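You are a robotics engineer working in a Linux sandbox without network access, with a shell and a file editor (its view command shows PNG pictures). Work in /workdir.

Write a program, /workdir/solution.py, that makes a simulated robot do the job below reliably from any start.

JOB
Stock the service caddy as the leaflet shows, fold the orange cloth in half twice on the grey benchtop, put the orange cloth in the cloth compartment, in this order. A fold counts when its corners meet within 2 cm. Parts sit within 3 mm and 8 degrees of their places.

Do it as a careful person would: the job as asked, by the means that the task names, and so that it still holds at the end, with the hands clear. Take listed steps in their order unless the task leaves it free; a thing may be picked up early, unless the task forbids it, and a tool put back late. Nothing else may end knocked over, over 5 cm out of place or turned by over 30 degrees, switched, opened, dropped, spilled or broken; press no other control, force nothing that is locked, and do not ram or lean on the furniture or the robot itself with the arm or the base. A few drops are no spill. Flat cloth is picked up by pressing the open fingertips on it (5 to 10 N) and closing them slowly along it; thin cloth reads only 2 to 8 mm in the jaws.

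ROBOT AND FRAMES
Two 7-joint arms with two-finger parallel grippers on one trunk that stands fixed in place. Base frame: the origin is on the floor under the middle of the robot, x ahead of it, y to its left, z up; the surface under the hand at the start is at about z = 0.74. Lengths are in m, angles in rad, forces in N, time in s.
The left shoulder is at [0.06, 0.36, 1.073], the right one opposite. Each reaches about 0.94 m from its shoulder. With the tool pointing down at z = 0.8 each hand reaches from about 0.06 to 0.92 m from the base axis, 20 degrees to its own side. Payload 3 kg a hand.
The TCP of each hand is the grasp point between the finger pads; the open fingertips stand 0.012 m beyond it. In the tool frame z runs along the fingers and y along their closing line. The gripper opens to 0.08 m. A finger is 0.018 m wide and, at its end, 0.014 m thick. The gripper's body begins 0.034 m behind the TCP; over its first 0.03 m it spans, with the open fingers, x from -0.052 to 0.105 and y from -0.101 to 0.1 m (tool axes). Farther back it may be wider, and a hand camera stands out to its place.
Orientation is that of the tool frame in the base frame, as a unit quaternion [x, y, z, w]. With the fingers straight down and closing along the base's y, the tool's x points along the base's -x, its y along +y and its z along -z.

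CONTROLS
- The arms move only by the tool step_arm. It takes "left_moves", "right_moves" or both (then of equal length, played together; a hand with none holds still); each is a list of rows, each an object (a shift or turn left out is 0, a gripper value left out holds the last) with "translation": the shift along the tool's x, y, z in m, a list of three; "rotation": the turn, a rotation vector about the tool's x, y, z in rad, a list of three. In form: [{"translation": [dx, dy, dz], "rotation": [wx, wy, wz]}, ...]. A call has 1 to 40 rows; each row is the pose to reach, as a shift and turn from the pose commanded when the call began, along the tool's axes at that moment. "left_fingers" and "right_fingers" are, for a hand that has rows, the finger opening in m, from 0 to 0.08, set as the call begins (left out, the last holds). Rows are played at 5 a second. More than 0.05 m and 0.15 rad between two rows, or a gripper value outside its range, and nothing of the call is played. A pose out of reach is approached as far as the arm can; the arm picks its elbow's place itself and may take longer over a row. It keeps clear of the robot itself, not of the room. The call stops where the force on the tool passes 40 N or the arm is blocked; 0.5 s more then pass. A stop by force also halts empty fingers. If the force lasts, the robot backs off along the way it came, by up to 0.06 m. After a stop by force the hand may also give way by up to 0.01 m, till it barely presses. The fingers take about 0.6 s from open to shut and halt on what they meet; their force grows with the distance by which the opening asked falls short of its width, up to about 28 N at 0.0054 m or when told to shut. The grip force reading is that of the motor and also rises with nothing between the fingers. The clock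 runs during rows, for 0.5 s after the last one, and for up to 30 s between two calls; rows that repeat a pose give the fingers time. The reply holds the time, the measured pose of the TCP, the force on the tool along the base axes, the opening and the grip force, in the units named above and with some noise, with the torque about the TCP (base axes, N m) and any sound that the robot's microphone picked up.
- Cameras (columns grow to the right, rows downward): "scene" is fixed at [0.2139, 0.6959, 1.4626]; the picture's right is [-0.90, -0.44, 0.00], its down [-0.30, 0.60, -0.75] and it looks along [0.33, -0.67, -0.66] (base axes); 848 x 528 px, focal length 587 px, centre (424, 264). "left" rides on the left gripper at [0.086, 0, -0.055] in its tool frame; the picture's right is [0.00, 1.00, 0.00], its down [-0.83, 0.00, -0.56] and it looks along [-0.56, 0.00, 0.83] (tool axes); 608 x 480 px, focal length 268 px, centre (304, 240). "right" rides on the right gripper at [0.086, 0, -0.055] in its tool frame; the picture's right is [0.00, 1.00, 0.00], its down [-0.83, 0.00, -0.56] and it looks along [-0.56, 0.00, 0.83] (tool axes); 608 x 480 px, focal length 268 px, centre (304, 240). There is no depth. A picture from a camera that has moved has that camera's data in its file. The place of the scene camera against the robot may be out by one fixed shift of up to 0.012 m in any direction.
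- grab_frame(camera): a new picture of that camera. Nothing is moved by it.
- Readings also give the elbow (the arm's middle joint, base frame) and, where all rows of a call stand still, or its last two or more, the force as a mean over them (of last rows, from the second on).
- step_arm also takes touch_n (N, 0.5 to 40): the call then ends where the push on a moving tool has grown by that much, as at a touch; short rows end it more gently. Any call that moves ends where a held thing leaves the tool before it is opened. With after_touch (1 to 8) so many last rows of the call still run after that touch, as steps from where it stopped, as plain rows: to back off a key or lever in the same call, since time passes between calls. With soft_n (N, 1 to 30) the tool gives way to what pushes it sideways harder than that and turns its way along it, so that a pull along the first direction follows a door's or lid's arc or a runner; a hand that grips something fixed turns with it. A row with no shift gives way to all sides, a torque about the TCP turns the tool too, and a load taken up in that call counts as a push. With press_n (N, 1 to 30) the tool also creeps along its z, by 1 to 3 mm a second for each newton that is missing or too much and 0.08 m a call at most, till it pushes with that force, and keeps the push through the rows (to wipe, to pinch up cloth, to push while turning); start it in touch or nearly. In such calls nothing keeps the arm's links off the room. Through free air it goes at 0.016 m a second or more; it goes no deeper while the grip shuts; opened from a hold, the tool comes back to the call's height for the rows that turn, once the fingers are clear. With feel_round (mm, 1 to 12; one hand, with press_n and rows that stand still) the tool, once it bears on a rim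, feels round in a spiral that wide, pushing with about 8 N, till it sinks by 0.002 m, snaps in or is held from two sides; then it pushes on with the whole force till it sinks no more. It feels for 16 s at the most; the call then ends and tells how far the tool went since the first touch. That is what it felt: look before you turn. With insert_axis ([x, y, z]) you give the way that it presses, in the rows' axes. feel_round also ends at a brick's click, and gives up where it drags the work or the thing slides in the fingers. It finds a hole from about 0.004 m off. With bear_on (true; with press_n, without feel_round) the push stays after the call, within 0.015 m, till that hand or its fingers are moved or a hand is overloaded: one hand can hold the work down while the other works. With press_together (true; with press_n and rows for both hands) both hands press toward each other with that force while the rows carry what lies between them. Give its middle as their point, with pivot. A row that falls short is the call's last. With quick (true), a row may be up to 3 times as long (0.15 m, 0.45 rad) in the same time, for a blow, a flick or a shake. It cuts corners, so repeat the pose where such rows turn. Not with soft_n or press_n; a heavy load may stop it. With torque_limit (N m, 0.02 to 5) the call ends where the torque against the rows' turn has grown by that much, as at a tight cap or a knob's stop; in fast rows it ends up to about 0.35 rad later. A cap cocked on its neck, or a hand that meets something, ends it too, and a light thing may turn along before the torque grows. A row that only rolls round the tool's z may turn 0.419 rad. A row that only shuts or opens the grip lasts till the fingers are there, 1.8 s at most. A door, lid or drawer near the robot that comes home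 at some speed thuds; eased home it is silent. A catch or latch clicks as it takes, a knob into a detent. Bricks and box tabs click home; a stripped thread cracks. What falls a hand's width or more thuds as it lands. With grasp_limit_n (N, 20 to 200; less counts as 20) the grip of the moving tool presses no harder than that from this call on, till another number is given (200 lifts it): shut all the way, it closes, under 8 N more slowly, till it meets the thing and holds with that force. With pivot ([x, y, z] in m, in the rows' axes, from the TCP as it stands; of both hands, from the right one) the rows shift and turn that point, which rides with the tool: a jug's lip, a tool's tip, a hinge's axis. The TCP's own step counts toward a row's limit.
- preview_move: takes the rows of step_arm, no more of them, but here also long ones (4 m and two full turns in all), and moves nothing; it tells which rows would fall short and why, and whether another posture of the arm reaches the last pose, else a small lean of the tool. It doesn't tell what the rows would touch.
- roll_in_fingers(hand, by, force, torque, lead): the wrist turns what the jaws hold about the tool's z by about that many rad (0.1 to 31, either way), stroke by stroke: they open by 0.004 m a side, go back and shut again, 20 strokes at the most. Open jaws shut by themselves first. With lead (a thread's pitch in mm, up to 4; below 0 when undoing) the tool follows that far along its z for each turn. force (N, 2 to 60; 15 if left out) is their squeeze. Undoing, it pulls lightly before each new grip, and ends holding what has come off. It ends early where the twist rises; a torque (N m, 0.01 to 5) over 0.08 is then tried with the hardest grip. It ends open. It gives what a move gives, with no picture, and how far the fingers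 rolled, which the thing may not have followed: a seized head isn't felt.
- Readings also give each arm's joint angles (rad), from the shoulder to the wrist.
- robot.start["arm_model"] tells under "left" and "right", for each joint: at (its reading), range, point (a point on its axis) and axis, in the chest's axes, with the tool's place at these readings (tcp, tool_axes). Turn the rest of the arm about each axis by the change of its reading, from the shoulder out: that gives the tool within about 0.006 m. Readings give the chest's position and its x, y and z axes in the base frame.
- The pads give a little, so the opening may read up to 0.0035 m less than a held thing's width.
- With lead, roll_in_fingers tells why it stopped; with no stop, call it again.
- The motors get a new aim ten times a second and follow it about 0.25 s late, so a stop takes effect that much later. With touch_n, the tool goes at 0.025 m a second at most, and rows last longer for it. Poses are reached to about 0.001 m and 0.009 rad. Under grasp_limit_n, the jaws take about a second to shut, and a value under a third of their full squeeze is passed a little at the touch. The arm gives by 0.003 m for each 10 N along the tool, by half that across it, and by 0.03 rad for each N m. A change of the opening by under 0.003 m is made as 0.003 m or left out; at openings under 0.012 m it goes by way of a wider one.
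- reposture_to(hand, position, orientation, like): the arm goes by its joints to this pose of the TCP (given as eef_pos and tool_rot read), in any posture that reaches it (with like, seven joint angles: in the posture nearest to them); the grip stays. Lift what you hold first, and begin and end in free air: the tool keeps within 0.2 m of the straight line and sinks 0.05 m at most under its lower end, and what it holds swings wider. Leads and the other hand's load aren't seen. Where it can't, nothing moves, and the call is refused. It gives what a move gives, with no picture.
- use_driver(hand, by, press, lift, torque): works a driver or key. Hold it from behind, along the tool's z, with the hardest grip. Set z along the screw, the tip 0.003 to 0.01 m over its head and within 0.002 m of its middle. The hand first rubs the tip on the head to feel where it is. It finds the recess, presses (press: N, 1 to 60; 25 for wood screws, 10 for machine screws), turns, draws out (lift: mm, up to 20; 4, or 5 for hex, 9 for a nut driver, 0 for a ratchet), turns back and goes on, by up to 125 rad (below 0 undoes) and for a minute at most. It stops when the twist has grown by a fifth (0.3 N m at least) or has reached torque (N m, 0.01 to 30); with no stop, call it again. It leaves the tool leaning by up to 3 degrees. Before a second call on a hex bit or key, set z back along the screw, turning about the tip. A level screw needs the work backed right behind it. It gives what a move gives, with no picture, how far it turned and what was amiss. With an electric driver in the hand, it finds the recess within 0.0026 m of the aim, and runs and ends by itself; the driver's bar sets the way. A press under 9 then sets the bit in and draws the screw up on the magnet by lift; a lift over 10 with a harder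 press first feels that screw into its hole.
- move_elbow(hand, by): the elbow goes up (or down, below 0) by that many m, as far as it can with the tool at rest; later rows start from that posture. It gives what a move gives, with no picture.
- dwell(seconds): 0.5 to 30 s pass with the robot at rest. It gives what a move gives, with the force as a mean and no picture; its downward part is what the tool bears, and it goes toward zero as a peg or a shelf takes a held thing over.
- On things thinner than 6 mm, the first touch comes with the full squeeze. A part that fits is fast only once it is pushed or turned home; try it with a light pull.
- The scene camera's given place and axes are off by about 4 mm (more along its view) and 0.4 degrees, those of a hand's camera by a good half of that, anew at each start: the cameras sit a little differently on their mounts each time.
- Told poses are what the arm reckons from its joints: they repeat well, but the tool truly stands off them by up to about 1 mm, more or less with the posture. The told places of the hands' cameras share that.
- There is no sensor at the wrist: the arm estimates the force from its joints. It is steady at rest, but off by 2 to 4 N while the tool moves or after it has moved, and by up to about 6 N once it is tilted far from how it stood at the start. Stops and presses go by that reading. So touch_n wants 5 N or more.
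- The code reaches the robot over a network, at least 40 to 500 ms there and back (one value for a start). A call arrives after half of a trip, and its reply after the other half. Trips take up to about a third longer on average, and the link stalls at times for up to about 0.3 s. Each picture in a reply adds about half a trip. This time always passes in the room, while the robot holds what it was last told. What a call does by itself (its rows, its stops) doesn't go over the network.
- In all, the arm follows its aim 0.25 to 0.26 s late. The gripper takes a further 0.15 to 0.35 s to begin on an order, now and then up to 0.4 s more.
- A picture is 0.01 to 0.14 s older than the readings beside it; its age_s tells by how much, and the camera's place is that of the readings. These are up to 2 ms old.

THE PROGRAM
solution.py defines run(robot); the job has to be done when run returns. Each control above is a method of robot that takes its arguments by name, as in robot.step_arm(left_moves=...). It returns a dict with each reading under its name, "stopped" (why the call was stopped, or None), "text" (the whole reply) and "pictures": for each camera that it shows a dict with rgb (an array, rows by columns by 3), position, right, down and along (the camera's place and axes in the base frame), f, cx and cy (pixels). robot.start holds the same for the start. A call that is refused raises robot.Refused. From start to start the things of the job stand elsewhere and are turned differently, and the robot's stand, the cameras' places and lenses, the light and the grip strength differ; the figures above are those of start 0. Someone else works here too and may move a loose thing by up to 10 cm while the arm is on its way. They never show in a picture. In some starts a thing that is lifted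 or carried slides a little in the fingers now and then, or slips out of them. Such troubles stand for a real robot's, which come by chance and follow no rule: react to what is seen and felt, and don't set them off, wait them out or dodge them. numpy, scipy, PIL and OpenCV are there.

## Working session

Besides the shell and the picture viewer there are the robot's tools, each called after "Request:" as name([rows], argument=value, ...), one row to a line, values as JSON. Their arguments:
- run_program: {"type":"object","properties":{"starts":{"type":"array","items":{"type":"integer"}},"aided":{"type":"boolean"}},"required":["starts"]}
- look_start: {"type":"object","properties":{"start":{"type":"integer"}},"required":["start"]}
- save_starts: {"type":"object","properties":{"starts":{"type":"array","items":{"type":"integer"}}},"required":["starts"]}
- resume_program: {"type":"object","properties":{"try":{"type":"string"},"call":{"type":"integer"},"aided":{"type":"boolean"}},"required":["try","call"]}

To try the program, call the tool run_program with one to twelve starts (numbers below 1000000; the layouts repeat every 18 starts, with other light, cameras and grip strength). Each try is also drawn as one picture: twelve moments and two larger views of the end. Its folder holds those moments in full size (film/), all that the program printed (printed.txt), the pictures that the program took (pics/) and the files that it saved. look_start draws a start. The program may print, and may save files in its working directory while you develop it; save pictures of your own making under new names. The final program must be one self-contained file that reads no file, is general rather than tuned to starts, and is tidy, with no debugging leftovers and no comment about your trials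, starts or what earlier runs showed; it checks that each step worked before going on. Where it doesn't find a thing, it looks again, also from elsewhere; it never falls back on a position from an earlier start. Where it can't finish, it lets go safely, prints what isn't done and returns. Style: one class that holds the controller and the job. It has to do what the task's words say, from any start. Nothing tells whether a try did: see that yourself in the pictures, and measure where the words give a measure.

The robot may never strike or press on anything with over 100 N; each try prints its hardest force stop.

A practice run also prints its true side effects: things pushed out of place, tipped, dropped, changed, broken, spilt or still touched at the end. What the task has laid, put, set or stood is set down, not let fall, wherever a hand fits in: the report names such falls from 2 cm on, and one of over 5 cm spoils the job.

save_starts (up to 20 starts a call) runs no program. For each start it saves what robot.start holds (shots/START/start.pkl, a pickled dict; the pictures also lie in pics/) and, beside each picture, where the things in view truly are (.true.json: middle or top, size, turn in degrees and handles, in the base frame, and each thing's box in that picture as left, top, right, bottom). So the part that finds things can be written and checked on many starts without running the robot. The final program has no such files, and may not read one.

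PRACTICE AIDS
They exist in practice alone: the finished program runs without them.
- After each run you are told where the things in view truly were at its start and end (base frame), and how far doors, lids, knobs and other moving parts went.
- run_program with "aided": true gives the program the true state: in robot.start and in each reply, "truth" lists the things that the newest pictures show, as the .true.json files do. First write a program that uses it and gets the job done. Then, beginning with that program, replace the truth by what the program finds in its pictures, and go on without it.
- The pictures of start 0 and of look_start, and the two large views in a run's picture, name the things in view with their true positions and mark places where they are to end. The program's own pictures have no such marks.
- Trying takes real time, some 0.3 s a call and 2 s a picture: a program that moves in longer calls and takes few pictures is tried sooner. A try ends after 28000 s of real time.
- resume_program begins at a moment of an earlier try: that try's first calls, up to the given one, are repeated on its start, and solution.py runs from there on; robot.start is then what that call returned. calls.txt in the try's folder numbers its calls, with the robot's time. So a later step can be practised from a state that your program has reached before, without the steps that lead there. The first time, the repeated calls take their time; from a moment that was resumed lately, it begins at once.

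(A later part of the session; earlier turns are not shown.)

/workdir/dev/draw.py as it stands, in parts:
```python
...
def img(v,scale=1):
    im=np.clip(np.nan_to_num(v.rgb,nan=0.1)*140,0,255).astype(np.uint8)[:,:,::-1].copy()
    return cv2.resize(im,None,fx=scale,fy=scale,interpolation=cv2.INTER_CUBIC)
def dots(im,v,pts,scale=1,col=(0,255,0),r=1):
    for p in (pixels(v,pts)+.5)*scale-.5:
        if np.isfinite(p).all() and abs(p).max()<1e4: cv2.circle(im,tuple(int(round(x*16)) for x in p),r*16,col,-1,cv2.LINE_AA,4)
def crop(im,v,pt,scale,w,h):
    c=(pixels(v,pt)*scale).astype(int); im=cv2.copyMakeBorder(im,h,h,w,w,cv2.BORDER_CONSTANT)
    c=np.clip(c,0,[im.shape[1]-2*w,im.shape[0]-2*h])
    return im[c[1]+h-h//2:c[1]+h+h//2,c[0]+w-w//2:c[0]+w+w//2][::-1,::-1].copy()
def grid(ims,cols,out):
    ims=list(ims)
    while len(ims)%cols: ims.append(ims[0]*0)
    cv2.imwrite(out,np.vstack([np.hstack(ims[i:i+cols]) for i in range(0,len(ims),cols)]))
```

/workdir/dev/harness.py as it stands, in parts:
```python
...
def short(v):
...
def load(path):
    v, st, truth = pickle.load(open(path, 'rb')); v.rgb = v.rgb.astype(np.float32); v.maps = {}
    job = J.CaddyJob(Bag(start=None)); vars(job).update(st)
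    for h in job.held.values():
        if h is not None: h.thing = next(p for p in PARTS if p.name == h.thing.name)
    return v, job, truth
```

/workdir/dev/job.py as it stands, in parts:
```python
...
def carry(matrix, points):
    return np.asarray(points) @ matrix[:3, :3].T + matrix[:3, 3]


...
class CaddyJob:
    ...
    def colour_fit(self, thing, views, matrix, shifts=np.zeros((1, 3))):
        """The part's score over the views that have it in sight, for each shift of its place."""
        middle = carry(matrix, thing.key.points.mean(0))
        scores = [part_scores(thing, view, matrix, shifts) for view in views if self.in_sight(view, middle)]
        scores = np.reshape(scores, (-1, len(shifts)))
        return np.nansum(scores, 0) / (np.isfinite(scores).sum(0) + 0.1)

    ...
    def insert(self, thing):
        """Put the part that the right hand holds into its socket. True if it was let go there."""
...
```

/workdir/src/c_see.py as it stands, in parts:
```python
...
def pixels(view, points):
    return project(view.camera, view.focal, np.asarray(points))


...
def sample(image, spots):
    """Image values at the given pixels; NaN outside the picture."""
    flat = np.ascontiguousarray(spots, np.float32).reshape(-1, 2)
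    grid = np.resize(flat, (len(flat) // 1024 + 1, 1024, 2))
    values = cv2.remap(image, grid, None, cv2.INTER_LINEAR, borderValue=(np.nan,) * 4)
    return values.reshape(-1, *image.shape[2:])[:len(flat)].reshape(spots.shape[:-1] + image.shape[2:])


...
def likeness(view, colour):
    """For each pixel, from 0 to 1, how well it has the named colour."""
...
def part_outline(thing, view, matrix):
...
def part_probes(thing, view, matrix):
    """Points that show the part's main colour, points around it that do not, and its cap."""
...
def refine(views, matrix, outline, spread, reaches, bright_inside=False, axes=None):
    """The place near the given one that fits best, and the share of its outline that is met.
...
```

Request:
run_program(starts=[0,1,2,3,4,5], aided=true)

```text
start 0: the program ran to its end; ended at 27 s after 82 calls; force stops 0; side effects: none; picture: runs/014_start0/film.png
truly, at the start (base frame, m): white cleaner bottle middle [0.739, 0.281, 0.776], turned -87.0 degrees; black battery pack middle [0.481, 0.226, 0.769], turned -85.0 degrees; green screw tube middle [0.579, 0.274, 0.769], turned -154.0 degrees; brown oil bottle middle [0.428, 0.224, 0.77], turned -32.0 degrees; yellow grease pot middle [0.646, 0.203, 0.76], turned 83.0 degrees; purple fuse box middle [0.45, 0.021, 0.76], turned -17.0 degrees; blue servo tester middle [0.528, 0.068, 0.767], turned 132.0 degrees; red horn box middle [0.642, 0.092, 0.761], turned 133.0 degrees; orange cloth middle [0.563, -0.093, 0.757], its own corners [[0.652, -0.069, 0.741], [0.584, -0.129, 0.74], [0.512, -0.116, 0.777], [0.596, -0.027, 0.746]], 22% lying open; grey benchtop top [0.642, -0.075, 0.74], turned -90.0 degrees; cloth compartment top [0.496, -0.353, 0.744], turned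 -90.0 degrees; service caddy middle [0.555, -0.353, 0.752], turned -90.0 degrees; service caddy leaflet middle [0.8, -0.012, 0.873], turned -92.0 degrees
truly, at the end (base frame, m): white cleaner bottle middle [0.739, 0.281, 0.776], turned -87.0 degrees; black battery pack middle [0.481, 0.226, 0.769], turned -85.0 degrees; green screw tube middle [0.579, 0.274, 0.769], turned -154.0 degrees; brown oil bottle middle [0.428, 0.224, 0.77], turned -32.0 degrees; yellow grease pot middle [0.646, 0.203, 0.76], turned 83.0 degrees; purple fuse box middle [0.45, 0.021, 0.76], turned -17.0 degrees; blue servo tester middle [0.528, 0.068, 0.767], turned 132.0 degrees; red horn box middle [0.642, 0.092, 0.761], turned 133.0 degrees; orange cloth middle [0.563, -0.093, 0.757], its own corners [[0.652, -0.069, 0.741], [0.584, -0.129, 0.74], [0.512, -0.116, 0.777], [0.596, -0.027, 0.746]], 22% lying open; grey benchtop top [0.642, -0.075, 0.74], turned -90.0 degrees; cloth compartment top [0.496, -0.353, 0.744], turned -90.0 degrees; service caddy middle [0.555, -0.353, 0.752], turned -90.0 degrees; teal t-shirt middle [0.555, -0.721, 0.779], its own corners (two of the hem, then the upper outer ends) [[0.55, -0.802, 0.746], [0.532, -0.726, 0.745], [0.653, -0.705, 0.745], [0.482, -0.782, 0.747]], the middle of its top edge [0.608, -0.629, 0.746], 17% lying open; white basket middle [0.565, -0.73, 0.78], turned 0.0 degrees

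start 1: the program ran to its end; ended at 11 s after 82 calls; force stops 0; side effects: none; picture: runs/014_start1/film.png
truly, at the start (base frame, m): white cleaner bottle middle [0.459, 0.33, 0.776], turned 22.0 degrees; black battery pack middle [0.608, 0.089, 0.769], turned -7.0 degrees; green screw tube middle [0.844, 0.235, 0.769], turned 165.0 degrees; brown oil bottle middle [0.642, 0.3, 0.77], turned 80.0 degrees; yellow grease pot middle [0.79, 0.235, 0.76], turned -88.0 degrees; purple fuse box middle [0.491, 0.055, 0.76], turned -73.0 degrees; blue servo tester middle [0.677, 0.07, 0.767], turned -146.0 degrees; red horn box middle [0.649, 0.13, 0.761], turned -15.0 degrees; orange cloth middle [0.601, -0.024, 0.759], its own corners [[0.705, -0.006, 0.743], [0.648, -0.066, 0.741], [0.545, -0.014, 0.741], [0.658, 0.035, 0.756]], 24% lying open; grey benchtop top [0.693, -0.075, 0.74], turned -90.0 degrees; cloth compartment top [0.546, -0.353, 0.744], turned -90.0 degrees; service caddy middle [0.605, -0.353, 0.752], turned -90.0 degrees; service caddy leaflet middle [0.879, -0.039, 0.873], turned -91.0 degrees
truly, at the end (base frame, m): white cleaner bottle middle [0.459, 0.33, 0.776], turned 22.0 degrees; black battery pack middle [0.608, 0.089, 0.769], turned -7.0 degrees; green screw tube middle [0.844, 0.235, 0.769], turned 165.0 degrees; brown oil bottle middle [0.642, 0.3, 0.77], turned 80.0 degrees; yellow grease pot middle [0.79, 0.235, 0.76], turned -88.0 degrees; purple fuse box middle [0.491, 0.055, 0.76], turned -73.0 degrees; blue servo tester middle [0.677, 0.07, 0.767], turned -146.0 degrees; red horn box middle [0.649, 0.13, 0.761], turned -15.0 degrees; orange cloth middle [0.601, -0.024, 0.759], its own corners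 [[0.705, -0.006, 0.743], [0.648, -0.066, 0.741], [0.545, -0.014, 0.741], [0.658, 0.035, 0.756]], 24% lying open; grey benchtop top [0.693, -0.075, 0.74], turned -90.0 degrees; cloth compartment top [0.546, -0.353, 0.744], turned -90.0 degrees; service caddy middle [0.605, -0.353, 0.752], turned -90.0 degrees; teal t-shirt middle [0.605, -0.721, 0.779], its own corners (two of the hem, then the upper outer ends) [[0.601, -0.801, 0.746], [0.583, -0.726, 0.745], [0.704, -0.704, 0.745], [0.532, -0.782, 0.747]], the middle of its top edge [0.658, -0.629, 0.746], 17% lying open

start 2: the program ran to its end; ended at 22 s after 82 calls; force stops 0; side effects: none; picture: runs/014_start2/film.png
truly, at the start (base frame, m): white cleaner bottle middle [0.696, 0.245, 0.776], turned 138.0 degrees; black battery pack middle [0.511, 0.242, 0.769], turned 169.0 degrees; green screw tube middle [0.355, 0.042, 0.769], turned -119.0 degrees; brown oil bottle middle [0.385, 0.148, 0.77], turned 63.0 degrees; yellow grease pot middle [0.623, 0.245, 0.76], turned 83.0 degrees; purple fuse box middle [0.318, 0.204, 0.76], turned 102.0 degrees; blue servo tester middle [0.418, 0.062, 0.767], turned 125.0 degrees; red horn box middle [0.446, 0.188, 0.761], turned 44.0 degrees; orange cloth middle [0.41, -0.131, 0.758], its own corners [[0.507, -0.075, 0.741], [0.454, -0.155, 0.741], [0.361, -0.137, 0.765], [0.436, -0.07, 0.761]], 23% lying open; grey benchtop top [0.543, -0.125, 0.74], turned -90.0 degrees; cloth compartment top [0.396, -0.403, 0.744], turned -90.0 degrees; service caddy middle [0.455, -0.403, 0.752], turned -90.0 degrees; service caddy leaflet middle [0.652, -0.067, 0.873], turned -91.0 degrees
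truly, at the end (base frame, m): white cleaner bottle middle [0.696, 0.245, 0.776], turned 138.0 degrees; black battery pack middle [0.511, 0.242, 0.769], turned 169.0 degrees; green screw tube middle [0.355, 0.042, 0.769], turned -119.0 degrees; brown oil bottle middle [0.385, 0.148, 0.77], turned 63.0 degrees; yellow grease pot middle [0.623, 0.245, 0.76], turned 83.0 degrees; purple fuse box middle [0.318, 0.204, 0.76], turned 102.0 degrees; blue servo tester middle [0.418, 0.062, 0.767], turned 125.0 degrees; red horn box middle [0.446, 0.188, 0.761], turned 44.0 degrees; orange cloth middle [0.41, -0.131, 0.758], its own corners [[0.507, -0.075, 0.741], [0.454, -0.155, 0.741], [0.361, -0.137, 0.765], [0.436, -0.07, 0.761]], 23% lying open; grey benchtop top [0.543, -0.125, 0.74], turned -90.0 degrees; cloth compartment top [0.396, -0.403, 0.744], turned -90.0 degrees; service caddy middle [0.455, -0.403, 0.752], turned -90.0 degrees; teal t-shirt middle [0.455, -0.771, 0.779], its own corners (two of the hem, then the upper outer ends) [[0.451, -0.852, 0.746], [0.433, -0.776, 0.745], [0.554, -0.754, 0.745], [0.382, -0.832, 0.747]], the middle of its top edge [0.508, -0.679, 0.746], 17% lying open; service caddy leaflet middle [0.652, -0.067, 0.873], turned -91.0 degrees; white basket middle [0.465, -0.78, 0.78], turned 0.0 degrees

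start 3: the program ran to its end; ended at 21 s after 82 calls; force stops 0; side effects: none; picture: runs/014_start3/film.png
truly, at the start (base frame, m): white cleaner bottle middle [0.561, 0.076, 0.776], turned -81.0 degrees; black battery pack middle [0.639, 0.124, 0.769], turned -73.0 degrees; green screw tube middle [0.499, 0.112, 0.769], turned -136.0 degrees; brown oil bottle middle [0.42, 0.155, 0.77], turned 130.0 degrees; yellow grease pot middle [0.674, 0.217, 0.76], turned 134.0 degrees; purple fuse box middle [0.406, 0.246, 0.76], turned 25.0 degrees; red horn box middle [0.558, 0.161, 0.761], turned -144.0 degrees; orange cloth middle [0.413, -0.062, 0.762], its own corners [[0.515, -0.057, 0.741], [0.438, -0.114, 0.741], [0.381, -0.102, 0.741], [0.415, 0.014, 0.746]], 24% lying open; grey benchtop top [0.593, -0.125, 0.74], turned -90.0 degrees; cloth compartment top [0.446, -0.403, 0.744], turned -90.0 degrees; service caddy middle [0.505, -0.403, 0.752], turned -90.0 degrees; service caddy leaflet middle [0.777, -0.063, 0.873], turned -92.0 degrees
truly, at the end (base frame, m): white cleaner bottle middle [0.561, 0.076, 0.776], turned -81.0 degrees; black battery pack middle [0.639, 0.124, 0.769], turned -73.0 degrees; green screw tube middle [0.499, 0.112, 0.769], turned -136.0 degrees; brown oil bottle middle [0.42, 0.155, 0.77], turned 130.0 degrees; yellow grease pot middle [0.674, 0.217, 0.76], turned 134.0 degrees; purple fuse box middle [0.406, 0.246, 0.76], turned 25.0 degrees; red horn box middle [0.558, 0.161, 0.761], turned -144.0 degrees; orange cloth middle [0.413, -0.062, 0.762], its own corners [[0.515, -0.057, 0.741], [0.438, -0.114, 0.741], [0.381, -0.102, 0.741], [0.415, 0.014, 0.746]], 24% lying open; grey benchtop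 top [0.593, -0.125, 0.74], turned -90.0 degrees; cloth compartment top [0.446, -0.403, 0.744], turned -90.0 degrees; service caddy middle [0.505, -0.403, 0.752], turned -90.0 degrees; teal t-shirt middle [0.505, -0.771, 0.779], its own corners (two of the hem, then the upper outer ends) [[0.501, -0.852, 0.746], [0.483, -0.776, 0.745], [0.604, -0.754, 0.745], [0.432, -0.832, 0.747]], the middle of its top edge [0.558, -0.679, 0.746], 17% lying open

start 4: the program ran to its end; ended at 9 s after 82 calls; force stops 0; side effects: none; picture: runs/014_start4/film.png
truly, at the start (base frame, m): white cleaner bottle middle [0.388, 0.097, 0.776], turned 80.0 degrees; black battery pack middle [0.663, 0.199, 0.769], turned 95.0 degrees; green screw tube middle [0.312, 0.223, 0.769], turned 31.0 degrees; brown oil bottle middle [0.49, 0.187, 0.77], turned -139.0 degrees; yellow grease pot middle [0.513, 0.105, 0.76], turned -59.0 degrees; purple fuse box middle [0.456, 0.128, 0.76], turned 144.0 degrees; blue servo tester middle [0.264, 0.255, 0.767], turned -75.0 degrees; red horn box middle [0.6, 0.226, 0.761], turned -58.0 degrees; orange cloth middle [0.364, -0.044, 0.758], its own corners [[0.476, -0.007, 0.741], [0.392, -0.078, 0.741], [0.278, -0.062, 0.741], [0.428, -0.013, 0.767]], 25% lying open; grey benchtop top [0.543, -0.125, 0.74], turned -90.0 degrees; cloth compartment top [0.396, -0.403, 0.744], turned -90.0 degrees; service caddy middle [0.455, -0.403, 0.752], turned -90.0 degrees; service caddy leaflet middle [0.729, -0.082, 0.873], turned -91.0 degrees
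truly, at the end (base frame, m): white cleaner bottle middle [0.388, 0.097, 0.776], turned 80.0 degrees; black battery pack middle [0.663, 0.199, 0.769], turned 95.0 degrees; green screw tube middle [0.312, 0.223, 0.769], turned 31.0 degrees; brown oil bottle middle [0.49, 0.187, 0.77], turned -139.0 degrees; yellow grease pot middle [0.513, 0.105, 0.76], turned -59.0 degrees; purple fuse box middle [0.456, 0.128, 0.76], turned 144.0 degrees; blue servo tester middle [0.264, 0.255, 0.767], turned -75.0 degrees; red horn box middle [0.6, 0.226, 0.761], turned -58.0 degrees; orange cloth middle [0.364, -0.044, 0.758], its own corners [[0.476, -0.007, 0.741], [0.392, -0.078, 0.741], [0.278, -0.062, 0.741], [0.428, -0.013, 0.767]], 25% lying open; grey benchtop top [0.543, -0.125, 0.74], turned -90.0 degrees; cloth compartment top [0.396, -0.403, 0.744], turned -90.0 degrees; service caddy middle [0.455, -0.403, 0.752], turned -90.0 degrees; teal t-shirt middle [0.455, -0.771, 0.779], its own corners (two of the hem, then the upper outer ends) [[0.451, -0.852, 0.746], [0.433, -0.776, 0.745], [0.554, -0.754, 0.745], [0.382, -0.832, 0.747]], the middle of its top edge [0.508, -0.679, 0.746], 17% lying open; white basket middle [0.465, -0.78, 0.78], turned 0.0 degrees

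start 5: the program ran to its end; ended at 16 s after 82 calls; force stops 0; side effects: none; picture: runs/014_start5/film.png
truly, at the start (base frame, m): white cleaner bottle middle [0.373, 0.054, 0.776], turned 152.0 degrees; black battery pack middle [0.698, 0.254, 0.769], turned 89.0 degrees; green screw tube middle [0.532, 0.179, 0.769], turned 71.0 degrees; brown oil bottle middle [0.423, 0.228, 0.77], turned -49.0 degrees; yellow grease pot middle [0.301, 0.086, 0.76], turned -54.0 degrees; purple fuse box middle [0.304, 0.007, 0.76], turned -100.0 degrees; blue servo tester middle [0.498, 0.258, 0.767], turned 123.0 degrees; red horn box middle [0.452, 0.111, 0.761], turned -155.0 degrees; orange cloth middle [0.389, -0.144, 0.761], its own corners [[0.489, -0.13, 0.741], [0.423, -0.193, 0.741], [0.333, -0.155, 0.743], [0.438, -0.104, 0.76]], 21% lying open; grey benchtop top [0.543, -0.125, 0.74], turned -90.0 degrees; cloth compartment top [0.396, -0.403, 0.744], turned -90.0 degrees; service caddy leaflet middle [0.698, 0.0, 0.873], turned -88.0 degrees; service caddy middle [0.455, -0.403, 0.752], turned -90.0 degrees
truly, at the end (base frame, m): white cleaner bottle middle [0.373, 0.054, 0.776], turned 152.0 degrees; black battery pack middle [0.698, 0.254, 0.769], turned 89.0 degrees; green screw tube middle [0.532, 0.179, 0.769], turned 71.0 degrees; brown oil bottle middle [0.423, 0.228, 0.77], turned -49.0 degrees; yellow grease pot middle [0.301, 0.086, 0.76], turned -54.0 degrees; purple fuse box middle [0.304, 0.007, 0.76], turned -100.0 degrees; blue servo tester middle [0.498, 0.258, 0.767], turned 123.0 degrees; red horn box middle [0.452, 0.111, 0.761], turned -155.0 degrees; orange cloth middle [0.389, -0.144, 0.761], its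 own corners [[0.489, -0.13, 0.741], [0.423, -0.193, 0.741], [0.333, -0.155, 0.743], [0.438, -0.104, 0.76]], 21% lying open; grey benchtop top [0.543, -0.125, 0.74], turned -90.0 degrees; cloth compartment top [0.396, -0.403, 0.744], turned -90.0 degrees; service caddy middle [0.455, -0.403, 0.752], turned -90.0 degrees; service caddy leaflet middle [0.698, 0.0, 0.873], turned -88.0 degrees; teal t-shirt middle [0.455, -0.771, 0.779], its own corners (two of the hem, then the upper outer ends) [[0.451, -0.852, 0.746], [0.433, -0.776, 0.745], [0.554, -0.754, 0.745], [0.382, -0.832, 0.747]], the middle of its top edge [0.508, -0.679, 0.746], 17% lying open; white basket middle [0.465, -0.78, 0.78], turned 0.0 degrees
```

```bash
cd /workdir; python - <<'E'
import pickle,re,collections
c=collections.Counter()
for s in range(6):
    out=pickle.load(open(f'runs/014_start{s}/map.pkl','rb'))
    if s==3: print(out[0][4]); print(out[45][4]['text'])
    for o in out: c[re.sub(r'[-\d.]+','N',o[4]['text'])[:230]]+=1
for k,v in c.most_common(8): print(v,k)
E
```

```text
{'stopped': None, 'text': 'every row is in reach', 'every row is in reach': ''}
every row is in reach
384 every row is in reach
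12 left hand would fall short: row N, N, N, N, N (row N: the arm would meet the robot's body; short by N m and N rad; no clear posture reaches the last pose from here; it does with the tool turned by [N, N, N] rad about the base axes
6 left hand would fall short: row N, N, N, N, N, N (row N: the arm would meet the robot's body; short by N m and N rad; no clear posture reaches the last pose from here; it does with the tool turned by [N, N, N] rad about the base a
6 left hand would fall short: row N, N, N, N, N, N, N, N, N, N, N, N (row N: joint N at its end (N is at the shoulder); short by N m and N rad; another posture of the arm reaches the last pose)
6 left hand would fall short: row N, N, N, N, N, N (row N: joint N, N at its end (N is at the shoulder); short by N m and N rad; another posture of the arm reaches the last pose)
6 left hand would fall short: row N, N, N, N, N, N (row N: joint N, N at its end (N is at the shoulder); short by N m and N rad; no clear posture reaches the last pose from here; it does with the tool turned by [N, N, N] rad about t
6 left hand would fall short: row N, N, N (row N: the arm would meet the robot's body; short by N m and N rad; no clear posture reaches the last pose from here; it does with the tool turned by [N, N, N] rad about the base axes)
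4 left hand would fall short: row N, N, N, N, N, N, N, N, N, N, N, N, N (row N: joint N, N at its end (N is at the shoulder); short by N m and N rad; another posture of the arm reaches the last pose)
```

```bash
cd /workdir; python - <<'E'
import pickle,re,collections
for s in range(6):
    out=pickle.load(open(f'runs/014_start{s}/map.pkl','rb'))
    print('yaw',out[0][0],' cols: y=-.1,0,.08,.16,.25 x lean(.3,0,-.3,-.6); min x (cm) b=body j=joint')
    for z in (0.76,0.9,1.06,1.16):
        row=''
        for i,o in enumerate([o for o in out if o[1]==z]):
            t=o[4]['text']; m=re.search(r'short: row ([\d, ]+)',t)
            if not m: row+='  . '
            else:
                r=[int(x) for x in m.group(1).replace(' ','').split(',') if x]
                row+='%3d%s'%(51-r[0],'b' if 'body' in t else 'j' if 'joint' in t else '?')
            if i%4==3: row+='|'
        print('%.2f'%z,row)
E
grep -n "STOCKED" -A48 runs/013_start2/log.txt | cut -c1-210 | tail -28
```

```text
yaw -1.57  cols: y=-.1,0,.08,.16,.25 x lean(.3,0,-.3,-.6); min x (cm) b=body j=joint
0.76  21b  .   .   . | 21b  .   .   . | 21b  .   .   . | 21b  .   .   . | 21b 20b 19j  . |
0.90   .   .   .   . |  .   .   .   . |  .   .   .   . | 27j 21j  .   . | 34j 28j 21j 16b|
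1.06   .   .   .   . |  .   .   .   . |  .   .   .   . |  .   .   .   . | 24j 17b  .   . |
1.16   .   .   .   . |  .   .   .   . |  .   .   .   . |  .   .   .   . |  .   .   .   . |
yaw -0.8  cols: y=-.1,0,.08,.16,.25 x lean(.3,0,-.3,-.6); min x (cm) b=body j=joint
0.76  20b  .   .   . | 20b  .   .   . | 20b  .   .   . | 20b  .   .   . | 25b 23b 20b 17b|
0.90   .   .   .   . |  .   .   .   . |  .   .   .   . | 27j 21j  .   . | 34j 28j 21j  . |
1.06   .   .   .   . |  .   .   .   . |  .   .   .   . |  .   .   .   . | 25b 17b  .   . |
1.16   .   .   .   . |  .   .   .   . |  .   .   .   . |  .   .   .   . |  .   .   .   . |
yaw -0.3  cols: y=-.1,0,.08,.16,.25 x lean(.3,0,-.3,-.6); min x (cm) b=body j=joint
0.76  18b  .   .   . | 18b  .   .   . | 18b  .   .   . | 18b  .   .   . | 25b 23b 20b 16b|
0.90   .   .   .   . |  .   .   .   . |  .   .   .   . | 27j 21j  .   . | 34j 28j 21j 16b|
1.06   .   .   .   . |  .   .   .   . |  .   .   .   . |  .   .   .   . | 24j 18b  .   . |
1.16   .   .   .   . |  .   .   .   . |  .   .   .   . |  .   .   .   . |  .   .   .   . |
yaw 0  cols: y=-.1,0,.08,.16,.25 x lean(.3,0,-.3,-.6); min x (cm) b=body j=joint
0.76   .   .   .   . |  .   .   .   . |  .   .   .   . |  .   .   .   . | 22b 19b 19j  . |
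0.90   .   .   .   . |  .   .   .   . |  .   .   .   . | 27j 21j  .   . | 34j 28j 21j 16b|
1.06   .   .   .   . |  .   .   .   . |  .   .   .   . |  .   .   .   . | 24j 17b  .   . |
1.16   .   .   .   . |  .   .   .   . |  .   .   .   . |  .   .   .   . |  .   .   .   . |
yaw 0.8  cols: y=-.1,0,.08,.16,.25 x lean(.3,0,-.3,-.6); min x (cm) b=body j=joint
0.76  20b  .   .   . | 20b  .   .   . | 20b  .   .   . | 20b  .   .   . | 24b 23b 21b 18b|
0.90   .   .   .   . |  .   .   .   . |  .   .   .   . | 27j 21j  .   . | 34j 28j 21j  . |
1.06   .   .   .   . |  .   .   .   . |  .   .   .   . |  .   .   .   . | 26j 18b  .   . |
1.16   .   .   .   . |  .   .   .   . |  .   .   .   . |  .   .   .   . |  .   .   .   . |
yaw 1.57  cols: y=-.1,0,.08,.16,.25 x lean(.3,0,-.3,-.6); min x (cm) b=body j=joint
0.76  26b 16b  .   . | 21b  .   .   . | 21b  .   .   . | 22j  .   .   . | 23b 20b 19j  . |
0.90  29b 18b  .   . | 16j  .   .   . |  .   .   .   . | 27j 21j  .   . | 34j 28j 21j  . |
1.06  26b 19b  .   . |  .   .   .   . |  .   .   .   . |  .   .   .   . | 26j 18b  .   . |
1.16  24b 19b 16b 50j|  .   .   .   . |  .   .   .   . |  .   .   .   . |  .   .   .   . |
290- 173  351.5 pinch_pose left [0.4254, 0.0123] -0.9994 -> [0.4254, 0.0123, 0.7525, -0.9994, 0.0, 0.0]  
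291- 173  351.5 pinch_pose right [0.3634, -0.3069] 1.5780 -> [0.3634, -0.3069, 0.7525, 1.578, 0.0, 0.0]  
292- 174  356.4   . 17r l[0.4251, 0.0128, 0.7772] w0.04 F[0.4, -1.2, -0.3] r[0.3638, -0.3068, 0.7779] w0.0403 F[-0.5, 0.4, 0.9] {'left_fingers': 0.04, 'right_fingers': 0.04}  
293- 175  357.9   . 4r l[0.425, 0.0122, 0.7576] w0.04 F[0.5, 1.1, 0.8] {'touch_n': 8}  
294- 176  360.1   . 6r l[0.4262, 0.0124, 0.7538] w0.04 F[-0.2, 0.2, 1.4] {'touch_n': 6} STOP changed by as much as was asked; the command 
295- 177  367.0   . 7r l[0.4264, 0.0121, 0.7536] w0.0035 F[-0.5, -0.4, 7.3] {'press_n': 7, 'left_fingers': 0.0}  
296- 178  368.2   . 5r r[0.364, -0.3067, 0.7765] w0.0405 F[0.1, -1.1, 1.9] {'touch_n': 8} STOP changed by as much as was asked; the command 
297- 179  371.2   . 7r r[0.3641, -0.3067, 0.7765] w0.0015 F[-1.5, -1.0, 10.2] {'press_n': 7, 'right_fingers': 0.0}  
298- 179  371.2 pinch {left:[0.4254, 0.0123, 0.7525, -0.9994, 0.0, 0.0], right:[0.3634, -0.3069, 0.7525, 1.578, 0.0, 0.0]} -> True  
299- 179  371.2 take_both (([0.419, 0.0224], [0.5408, -0.8412]), ([0.3635, -0.3189], [-0.0072, 1.0])) -> {left:[0.4254, 0.0123, 0.7525, -0.9994, 0.0, 0.0], right:[0.3634, -0.3069, 0.7525, 1.578, 0.0, 0.0]}  
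300- 180  373.4   . 20r l[0.4661, 0.0558, 0.9226] w0.0032 F[0.8, -0.9, 0.0] r[0.4211, -0.2651, 0.9278] w0.0 F[0.6, 0.5, 0.5]  STOP the held thing left the tool; the commanded  
301- 181  382.1   . 32r l[0.2699, 0.1566, 0.7637] w0.003 F[-0.3, -0.7, 0.1] r[0.2739, -0.1684, 0.7667] w0.0 F[0.2, -0.6, -0.9]   
302- 182  384.3   . 4r l[0.269, 0.1569, 0.7635] w0.03 F[-0.1, -0.4, -0.1] r[0.2741, -0.1686, 0.7668] w0.03 F[0.2, -0.6, -0.8] {'left_fingers': 0.03, 'right_fingers': 0.03}  
303- 183  386.2   . 3r l[0.2695, 0.156, 0.8047] w0.03 F[-0.4, -0.9, 0.0] r[0.2738, -0.169, 0.8265] w0.03 F[0.4, -0.1, 0.1]   
304- 183  386.2 release (left, right) -> None  
305- 183  386.2 lay {left:[0.5539, 0.1564], right:[0.5539, -0.1687]} {left:-0.3000, right:0.3000} [-1, 0] 0.2400 0.0626 -> None  
306- 183  386.2 spread (([0.419, 0.0224], [0.5408, -0.8412]), ([0.3635, -0.3189], [-0.0072, 1.0])) 0.2400 -> True  
307- 184  387.8   . 14r l[0.27, 0.1567, 0.8408] w0.03 F[-1.0, 1.2, -1.1] r[0.2742, -0.1688, 0.8283] w0.03 F[1.6, 0.0, 0.4]   
308- 186  387.8 see_cloth -> arr(915, 2)  
309- 186  387.8 TRUE [[0.511, -0.022, 0.741], [0.419, 0.222, 0.741], [0.278, 0.175, 0.741], [0.422, 0.233, 0.741]] 0.32 0.775
310- 186  387.8 pinch_pose left [0.7033, 0.3322] -2.5344 -> [0.7033, 0.3322, 0.7525, 0.6072, 0.0, 0.0]  
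311- 186  387.8 pinch_pose right [0.3413, 0.1379] 1.1804 -> [0.3413, 0.1379, 0.7525, 1.1804, 0.0, 0.0]  
312- 187  391.2   . 14r l[0.4863, 0.2432, 0.8324] w0.04 F[0.3, 0.3, 0.9] r[0.3065, -0.0222, 0.8258] w0.04 F[0.0, 0.4, 0.2] {'left_fingers': 0.04, 'right_fingers': 0.04}  
313- 188  400.7   . 40r l[0.6597, 0.3156, 0.7715] w0.04 F[-0.6, -0.7, 1.8] {'touch_n': 8}  
314- 189  403.5   . 10r l[0.7026, 0.3317, 0.7579] w0.04 F[-0.6, 0.0, -0.4] {'touch_n': 8}  
315- 190  405.4   . 6r l[0.7034, 0.3328, 0.7509] w0.04 F[0.8, -0.2, 0.5] {'touch_n': 6}  
316- 191  407.9   . 7r l[0.7043, 0.3323, 0.7372] w0.0 F[0.5, -0.2, -0.3] {'press_n': 7, 'left_fingers': 0.0}  
317- 192  410.4   . 36r r[0.3107, 0.0005, 0.8167] w0.04 F[0.3, -0.9, -0.6] {'touch_n': 8}  
```

```bash
cd /workdir; awk '$1>=44 && $1<=100' runs/013_start13/log.txt | grep -v "  \. .*[^P]$xx" | grep -v "choose_grasp\|free_top" | cut -c1-200 | head -60; grep -n "STOP" runs/013_start13/log.txt | head -5 | cut -c1-200
```

```text
  44   85.8 find_sockets (arr(192, 3)) -> [[ 0.6053 -0.3529  0.7399] yaw -0.2 tilt 0.0]  
  44   85.8 seated white -> True TRUE off [ 0.7  0.4 -0. ] yaw 95.0 tilt 0 
  44   85.8 stock white -> None  
  44   85.8 >> stock black
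  44   85.8 >> pick black
  46   94.9 measure black -> True [[0.4417 0.2529 0.74  ] yaw 56.9 tilt 0.0] ERR [-0.3 -1.1  0.7] -0.1 
  50  103.8 draw_in right -> None  
  50  103.8 pick black -> {hand=right pose=[0.4417, 0.2529, 0.788, -0.5772, -0.0, 0.0] opening=0.0313 width=0.0153 cost=0.2961 slant=0 inserts=True}  
  50  103.8 >> insert black
  50  103.8 socket_yaw black -> 1.5686  
  51  106.5 insert black -> False  
  51  106.5 >> scan
  58  121.5 scan -> None {'black': 'L4', 'green': '3', 'brown': '2', 'yellow': '2', 'purple': '3', 'blue': '2', 'red': '3'} cpu 6.6
  61  136.7 measure black -> True [[0.6389 0.0463 0.7466] yaw -174.1 tilt 90.0] axis [-0.99 -0.1   0.  ] ERR [-0.6 -1.7 -1.4] ttilt 90 
  61  136.7 inspect black -> None [[0.6389 0.0463 0.7466] yaw -174.1 tilt 90.0] axis [-0.99 -0.1   0.  ] ERR [-0.6 -1.7 -1.4] ttilt 90 
  61  136.7 >> pick black
  63  142.2 measure black -> True [[0.6395 0.0468 0.7474] yaw 6.1 tilt 90.0] axis [-0.99 -0.11 -0.  ] ERR [ 0.1 -1.3 -0.6] ttilt 90 
  66  149.7 draw_in right -> None  
  66  149.7 pick black -> {hand=right pose=[0.5918, 0.0417, 0.757, 0.1069, -0.0, 0.0] opening=0.0453 width=0.0293 cost=1.5711 slant=0 inserts=False}  
  66  149.7 >> set_aside right
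  66  149.7 free_spot right -> ([0.5538, 0.0296, 0.74], 0.7008, False)  
  68  153.0 measure_held right -> 1.0000 inhand [-0.0483 -0.0008  0.0094] lean 1.000 ERR [ 1.   0.1 -0.8] ttilt 90 
  72  160.4 set_aside right -> None  
  74  164.3 measure black -> True [[0.5533 0.0285 0.7472] yaw -139.8 tilt 90.0] axis [-0.76 -0.65  0.  ] ERR [ 0.6 -1.7 -0.8] ttilt 90 
  74  164.3 inspect black -> None [[0.5533 0.0285 0.7472] yaw -139.8 tilt 90.0] axis [-0.76 -0.65  0.  ] ERR [ 0.6 -1.7 -0.8] ttilt 90 
  74  164.3 >> pick black
  76  171.7 measure black -> False  
  76  171.7 pick black -> None  cpu 1.3
  76  171.7 >> scan
  83  187.4 scan -> None {'black': 'L3', 'green': '3', 'brown': '3', 'yellow': '2', 'purple': '3', 'blue': '2', 'red': '2'} cpu 6.3
  86  201.9 measure black -> True [[0.5532 0.0287 0.747 ] yaw -140.0 tilt 90.0] axis [-0.77 -0.64  0.  ] ERR [ 0.5 -1.4 -1. ] ttilt 90 
  86  201.9 inspect black -> None [[0.5532 0.0287 0.747 ] yaw -140.0 tilt 90.0] axis [-0.77 -0.64  0.  ] ERR [ 0.5 -1.4 -1. ] ttilt 90 
  86  201.9 >> pick black
  88  209.3 measure black -> False  
  88  209.3 pick black -> None  cpu 1.1
  88  209.3 >> scan
  95  225.1 scan -> None {'black': 'L3', 'green': '3', 'brown': '2', 'yellow': '2', 'purple': '3', 'blue': '2', 'red': '2'} cpu 6.3
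  98  239.6 measure black -> True [[0.5534 0.0285 0.7469] yaw -139.9 tilt 90.0] axis [-0.77 -0.64  0.  ] ERR [ 0.7 -1.6 -1.1] ttilt 90 
  98  239.6 inspect black -> None [[0.5534 0.0285 0.7469] yaw -139.9 tilt 90.0] axis [-0.77 -0.64  0.  ] ERR [ 0.7 -1.6 -1.1] ttilt 90 
  98  239.6 >> pick black
 100  245.4 measure black -> False  
 100  245.4 pick black -> None  
 100  245.4 >> scan
69:  51  106.5   . 22r r[0.6024, 0.0277, 0.8839] w0.0 F[-0.9, 1.7, 0.0]  STOP the held thing left the tool; the commanded  ['heard:thud']
180: 143  372.9   . 6r l[0.5568, 0.0286, 0.802] w0.0211 F[0.0, 0.0, 3.5] {'touch_n': 6} STOP changed by as much as was asked; the command 
219: 172  456.4   . 6r l[0.5591, 0.0333, 0.8023] w0.0209 F[1.5, -3.2, 2.6] {'touch_n': 6} STOP changed by as much as was asked; the command 
255: 198  531.4   . 6r l[0.5586, 0.0337, 0.8031] w0.0209 F[1.4, 0.2, 2.3] {'touch_n': 6} STOP changed by as much as was asked; the command 
291: 224  607.3   . 6r l[0.5577, 0.034, 0.8014] w0.0209 F[0.8, -1.8, 2.6] {'touch_n': 6} STOP changed by as much as was asked; the command 
```

```bash
cd /workdir; awk '$1>=62 && $1<=77' runs/013_start13/log.txt | cut -c1-260 | head -40
```

```text
  62  142.2   . 15r r[0.5918, 0.0417, 0.8161] w0.045 F[-2.7, 0.2, 0.5] {'right_fingers': 0.0453}  
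  63  142.2 measure black -> True [[0.6395 0.0468 0.7474] yaw 6.1 tilt 90.0] axis [-0.99 -0.11 -0.  ] ERR [ 0.1 -1.3 -0.6] ttilt 90 
  64  144.6   . 3r r[0.592, 0.0416, 0.806] w0.045 F[-1.4, -0.2, 0.6]   
  65  147.4   . 10r r[0.5915, 0.0418, 0.7561] w0.045 F[-0.2, 0.8, 1.5] {'touch_n': 10}  
  66  149.7   . 5r r[0.5915, 0.0417, 0.7561] w0.0292 F[-0.1, 0.7, 1.3] {'right_fingers': 0.0}  
  66  149.7 draw_in right -> None  
  66  149.7 pick black -> {hand=right pose=[0.5918, 0.0417, 0.757, 0.1069, -0.0, 0.0] opening=0.0453 width=0.0293 cost=1.5711 slant=0 inserts=False}  
  66  149.7 >> set_aside right
  66  149.7 free_spot right -> ([0.5538, 0.0296, 0.74], 0.7008, False)  
  67  153.0   . 12r r[0.5172, -0.0024, 0.7866] w0.0292 F[-2.5, 1.5, -1.4]   
  68  153.0 measure_held right -> 1.0000 inhand [-0.0483 -0.0008  0.0094] lean 1.000 ERR [ 1.   0.1 -0.8] ttilt 90 
  69  154.8   . 2r r[0.5162, -0.001, 0.765] w0.0292 F[-2.3, 2.1, -0.2]   
  70  156.4   . 3r r[0.5162, -0.0009, 0.7563] w0.0292 F[-1.5, 0.3, 0.7] {'touch_n': 6}  
  71  158.7   . 5r r[0.5164, -0.0008, 0.7565] w0.0452 F[-3.1, 0.6, 1.9] {'right_fingers': 0.0453}  
  72  160.4   . 4r r[0.5165, -0.0007, 0.8147] w0.0452 F[-2.1, 2.8, -1.1]   
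  72  160.4 set_aside right -> None  
  73  164.3   . 15r r[0.539, 0.0013, 0.8519] w0.0799 F[-2.5, 0.8, 3.1] {'right_fingers': 0.08}  
  74  164.3 measure black -> True [[0.5533 0.0285 0.7472] yaw -139.8 tilt 90.0] axis [-0.76 -0.65  0.  ] ERR [ 0.6 -1.7 -0.8] ttilt 90 
  74  164.3 inspect black -> None [[0.5533 0.0285 0.7472] yaw -139.8 tilt 90.0] axis [-0.76 -0.65  0.  ] ERR [ 0.6 -1.7 -0.8] ttilt 90 
  74  164.3 >> pick black
  74  164.3 choose_grasp black -> {hand=right pose=[0.5166, -0.0025, 0.757, 0.7016, 0.44, -0.0] opening=0.0453 width=0.0293 cost=0.2981 slant=0 inserts=False}  
  75  171.7   . 27r r[0.497, -0.0194, 0.8099] w0.045 F[0.4, 0.8, 0.4] {'right_fingers': 0.0453}  
  76  171.7 measure black -> False  
  76  171.7 pick black -> None  cpu 1.3
  76  171.7 >> scan
  77  177.1   . 15r r[0.3795, -0.4966, 0.9999] w0.045 F[-2.6, 0.8, 0.0]   
```

```bash
cd /workdir; cat dev/show.py dev/draw.py; awk '$1>=136 && $1<=149' runs/013_start13/log.txt | cut -c1-220; python dev/show.py /tmp/a.png 3 0.8 runs/013_start13/views/0076.pkl runs/013_start13/views/0141.pkl runs/013_start13/views/0148.pkl
```

```text
"""show.py out.png cols scale files.pkl... : montage of saved views (rotated 180), optional colour map via env MAP"""
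import sys, os; sys.path.insert(0,'/workdir/dev')
from harness import *
out, cols, scale = sys.argv[1], int(sys.argv[2]), float(sys.argv[3])
ims=[]
for p in sys.argv[4:]:
    v,job,truth=load(p)
    ls=[np.clip(np.nan_to_num(v.rgb,nan=0.1)*140,0,255).astype(np.uint8)[:430,:,::-1]]
    for c in os.environ.get('MAP','').split():
        ls.append(cv2.cvtColor((np.nan_to_num(likeness(v,c),nan=.3)*255).astype(np.uint8)[:430],cv2.COLOR_GRAY2BGR))
    for im in ls:
        im=cv2.resize(im[::-1,::-1],None,fx=scale,fy=scale,interpolation=cv2.INTER_AREA if scale<1 else cv2.INTER_CUBIC)
        cv2.putText(im,p.replace('runs/','').replace('/views',''),(3,12),0,.4,(0,255,255),1); ims.append(im)
while len(ims)%cols: ims.append(ims[0]*0)
cv2.imwrite(out,np.vstack([np.hstack(ims[i:i+cols]) for i in range(0,len(ims),cols)]))
import sys; sys.path.insert(0,'/workdir/dev')
from harness import *
def img(v,scale=1):
    im=np.clip(np.nan_to_num(v.rgb,nan=0.1)*140,0,255).astype(np.uint8)[:,:,::-1].copy()
    return cv2.resize(im,None,fx=scale,fy=scale,interpolation=cv2.INTER_CUBIC)
def dots(im,v,pts,scale=1,col=(0,255,0),r=1):
    for p in (pixels(v,pts)+.5)*scale-.5:
        if np.isfinite(p).all() and abs(p).max()<1e4: cv2.circle(im,tuple(int(round(x*16)) for x in p),r*16,col,-1,cv2.LINE_AA,4)
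def crop(im,v,pt,scale,w,h):
    c=(pixels(v,pt)*scale).astype(int); im=cv2.copyMakeBorder(im,h,h,w,w,cv2.BORDER_CONSTANT)
    c=np.clip(c,0,[im.shape[1]-2*w,im.shape[0]-2*h])
    return im[c[1]+h-h//2:c[1]+h+h//2,c[0]+w-w//2:c[0]+w+w//2][::-1,::-1].copy()
def grid(ims,cols,out):
    ims=list(ims)
    while len(ims)%cols: ims.append(ims[0]*0)
    cv2.imwrite(out,np.vstack([np.hstack(ims[i:i+cols]) for i in range(0,len(ims),cols)]))
 136  359.6   . 3r l[0.7365, 0.2771, 0.8149] w0.0373 F[0.1, -0.5, 1.0]   
 137  361.7   . 6r l[0.737, 0.2767, 0.7862] w0.0373 F[1.8, -0.6, 1.1] {'touch_n': 10}  
 138  364.1   . 5r l[0.737, 0.2768, 0.7863] w0.0211 F[1.8, -0.6, 1.4] {'left_fingers': 0.0}  
 139  366.2   . 6r l[0.7366, 0.197, 0.8] w0.0211 F[0.2, -1.7, -0.7]   
 139  366.2 draw_in left -> None  
 139  366.2 pick green -> {hand=left pose=[0.7369, 0.2766, 0.786, -0.0742, -0.0, 0.0] opening=0.0377 width=0.0217 cost=1.5000 slant=0 inserts=False}  cpu 1.0
 139  366.2 >> set_aside left
 139  366.2 free_spot left -> ([0.5538, 0.0296, 0.74], -0.3538, True)  
 140  369.7   . 12r l[0.5529, 0.029, 0.8167] w0.0211 F[1.0, -1.6, -0.8]   
 141  369.7 measure_held left -> 0.7817 inhand [0.0002 0.0001 0.0464] lean -0.002 ERR [-0.2 -0.9  0.3] ttilt 0 
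 142  371.6   . 2r l[0.5561, 0.029, 0.8017] w0.0211 F[-1.4, 0.9, 15.7]   
 143  372.9   . 6r l[0.5568, 0.0286, 0.802] w0.0211 F[0.0, 0.0, 3.5] {'touch_n': 6} STOP changed by as much as was asked; the command 
 144  375.2   . 5r l[0.5558, 0.0299, 0.8019] w0.0382 F[0.5, 0.0, 0.4] {'left_fingers': 0.0377}  
 145  376.7   . 3r l[0.5567, 0.0281, 0.8407] w0.0382 F[0.7, 0.1, -1.2]   
 145  376.7 set_aside left -> None  
 145  376.7 >> pick green
 145  376.7 choose_grasp green -> {hand=right pose=[0.5567, 0.0287, 0.8016, 0.3984, -0.0, 0.0] opening=0.0378 width=0.0218 cost=0.0000 slant=0 inserts=True}  
 146  380.8   . 15r l[0.38, 0.4691, 1.0019] w0.0382 F[-0.3, -2.7, -1.4]   
 147  385.6   . 17r r[0.5571, 0.0287, 0.8401] w0.0374 F[0.1, 0.8, -1.3] {'right_fingers': 0.0378}  
 148  385.6 measure green -> True [[0.5595 0.0304 0.751 ] yaw 37.6 tilt 90.0] axis [0.79 0.61 0.  ] ERR [ 4.5  3.1 -0. ] ttilt 90 
 148  385.6 pick green -> None  
 148  385.6 >> scan
 149  391.1   . 17r r[0.3812, -0.4992, 0.9982] w0.0374 F[-0.6, 2.7, 0.1]   
```

View /tmp/a.png

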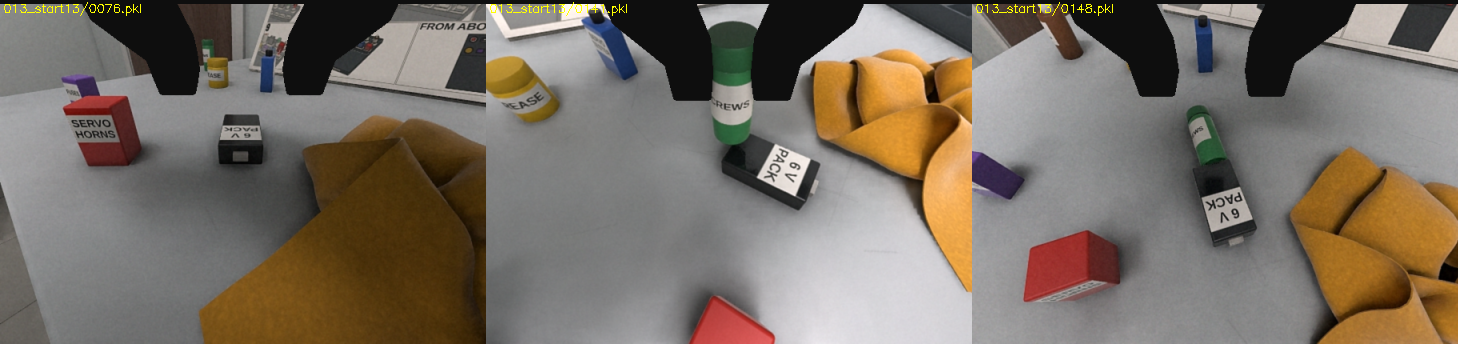

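```bash
cd /workdir; cat > /tmp/t.py <<'E'
import sys; sys.path.insert(0,'/workdir/dev')
from draw import *
v,job,T=load('runs/013_start13/views/0076.pkl'); th=PARTS[1]; m=job.places[th.name]
print(job.colour_fit(th,[v],m))
m2,share=refine([v],m,lambda v,m:part_outline(th,v,m),(0.002,0.002,0.002,0,0,0.25),(6,4,2.5,1.5)); print(short(m),short(m2),share,job.colour_fit(th,[v],m2))
i,o,c=part_probes(th,v,m2)
L=likeness(v,'black'); print(sample(L,pixels(v,carry(m2,i))).round(1),sample(L,pixels(v,carry(m2,o))).round(1))
im=img(v,3); dots(im,v,carry(m2,i),3); dots(im,v,carry(m2,o),3,(0,0,255))
l=cv2.resize(cv2.cvtColor((np.nan_to_num(L)*255).astype(np.uint8),cv2.COLOR_GRAY2BGR),None,fx=3,fy=3)
grid([crop(x,v,m2[:3,3],3,360,360) for x in (im,l)],2,'/tmp/a.png')
E
python /tmp/t.py; awk '$1>=118 && $1<=125' runs/013_start6/log.txt | cut -c1-220;  awk '$1>=146 && $1<=149' runs/013_start9/log.txt | cut -c1-220; awk '$1>=36 && $1<=38' runs/013_start9/log.txt | cut -c1-220
```

```text
[0.1968]
[[0.5533 0.0285 0.7472] yaw -139.8 tilt 90.0] [[0.554  0.0297 0.7473] yaw -140.0 tilt 90.0] 0.9931548925897182 [0.2038]
[0.  0.  0.  0.  0.  0.  0.  0.  0.6 1.  1.  1.  1.  1.  1.  1.  0.5 0.5 0.5 0.7 0.9 1.  0.8 0.8 0.9 0.  0.  0.  0.  0.  0.  0.  0.  0.  0.  0.  0.  0.  0.  0.  0.2 0.1 0.  0.  0.  0.  0.  0.  0.
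 0.  0.  0.  0.  0.  0.  0.  0.  0.  0.  0.  0.  0.  0.  0.  0.  0.  0.  0.  0.  0.  0.  0. ] [0. 0. 0. 0. 0. 0. 0. 0. 0. 0. 0. 0. 0. 0. 0. 0. 0. 0. 0. 0. 0. 0. 0. 0. 0. 0. 0. 0. 0. 0. 0. 0. 0. 0. 0. 0. 0. 0. 0. 0. 0. 0. 0. 0. 0. 0. 0. 0. 0. 0.]
 118  233.5   . 12r r[0.4491, -0.0291, 0.8225] w0.0324 F[1.3, 0.4, -0.1] {'right_fingers': 0.0323}  
 119  233.5 measure blue -> True [[ 0.4486 -0.0295  0.7404] yaw -6.2 tilt 0.0] ERR [ 0.6 -0.5  0.6] -0.2 
 120  235.4   . 3r r[0.4499, -0.0298, 0.8113] w0.0324 F[-0.3, 1.8, 1.1]   
 121  237.4   . 6r r[0.4487, -0.0298, 0.7816] w0.0324 F[0.4, 1.5, 0.6] {'touch_n': 10}  
 122  239.6   . 5r r[0.4487, -0.0298, 0.7817] w0.0166 F[0.5, 1.8, 0.6] {'right_fingers': 0.0}  
 123  241.0   . 3r r[0.4885, -0.03, 0.7968] w0.0161 F[-0.3, 0.6, 0.7]   
 123  241.0 draw_in right -> None  
 123  241.0 pick blue -> {hand=right pose=[0.4486, -0.0295, 0.7814, 1.4632, -0.0, 0.0] opening=0.0323 width=0.0163 cost=0.2692 slant=0 inserts=True}  
 123  241.0 >> insert blue
 123  241.0 socket_yaw blue -> 1.5679  
 124  244.8   . 15r r[0.6201, -0.4264, 0.8327] w0.0085 F[0.7, 2.4, 0.2]   
 124  244.8 insert blue -> False  
 124  244.8 >> scan
 125  248.6   . 15r r[0.3797, -0.5423, 1.0014] w0.0085 F[-0.3, 1.6, 0.3]   
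 146  340.6   . 6r r[0.6212, -0.426, 0.7859] w0.0163 F[-0.9, 0.5, 3.3] {'touch_n': 9} STOP changed by as much as was asked; the command 
 147  343.0   . 5r r[0.6212, -0.4261, 0.7859] w0.0253 F[-1.0, 0.6, 3.3] {'right_fingers': 0.0253}  
 148  344.5   . 3r r[0.6208, -0.4262, 0.8257] w0.0253 F[0.8, -0.6, 0.0]   
 148  344.5 insert blue -> True  
 149  344.5 find_sockets (arr(112, 3)) -> [[ 0.5543 -0.4019  0.7408] yaw -0.3 tilt 0.0]  
 149  344.5 seated blue -> True TRUE off [ 0.9 -0.1 -0.8] yaw -90.0 tilt 0 
 149  344.5 stock blue -> None  
 149  344.5 >> stock red
 149  344.5 >> pick red
 149  344.5 choose_grasp red -> None  cpu 2.4
 149  344.5 pick red -> None  cpu 2.4
 149  344.5 >> scan
  36   74.2   . 8r r[0.6095, 0.0209, 0.7909] w0.044 F[-2.0, -0.2, 1.5] {'touch_n': 10}  
  37   76.5   . 5r r[0.6097, 0.0205, 0.7909] w0.027 F[-1.5, 0.4, 0.3] {'right_fingers': 0.0}  
  37   76.5 draw_in right -> None  
  37   76.5 pick white -> {hand=right pose=[0.6098, 0.0203, 0.7906, 0.3629, -0.0, 0.0] opening=0.0439 width=0.0279 cost=0.0000 slant=0 inserts=True}  
  37   76.5 >> insert white
  37   76.5 socket_yaw white -> 1.5708  
  38   79.8   . 15r r[0.6692, -0.2649, 0.885] w0.0 F[-1.5, -0.7, 1.1]  STOP the held thing left the tool; the commanded  
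  38   79.8 insert white -> False  
  38   79.8 >> scan
```

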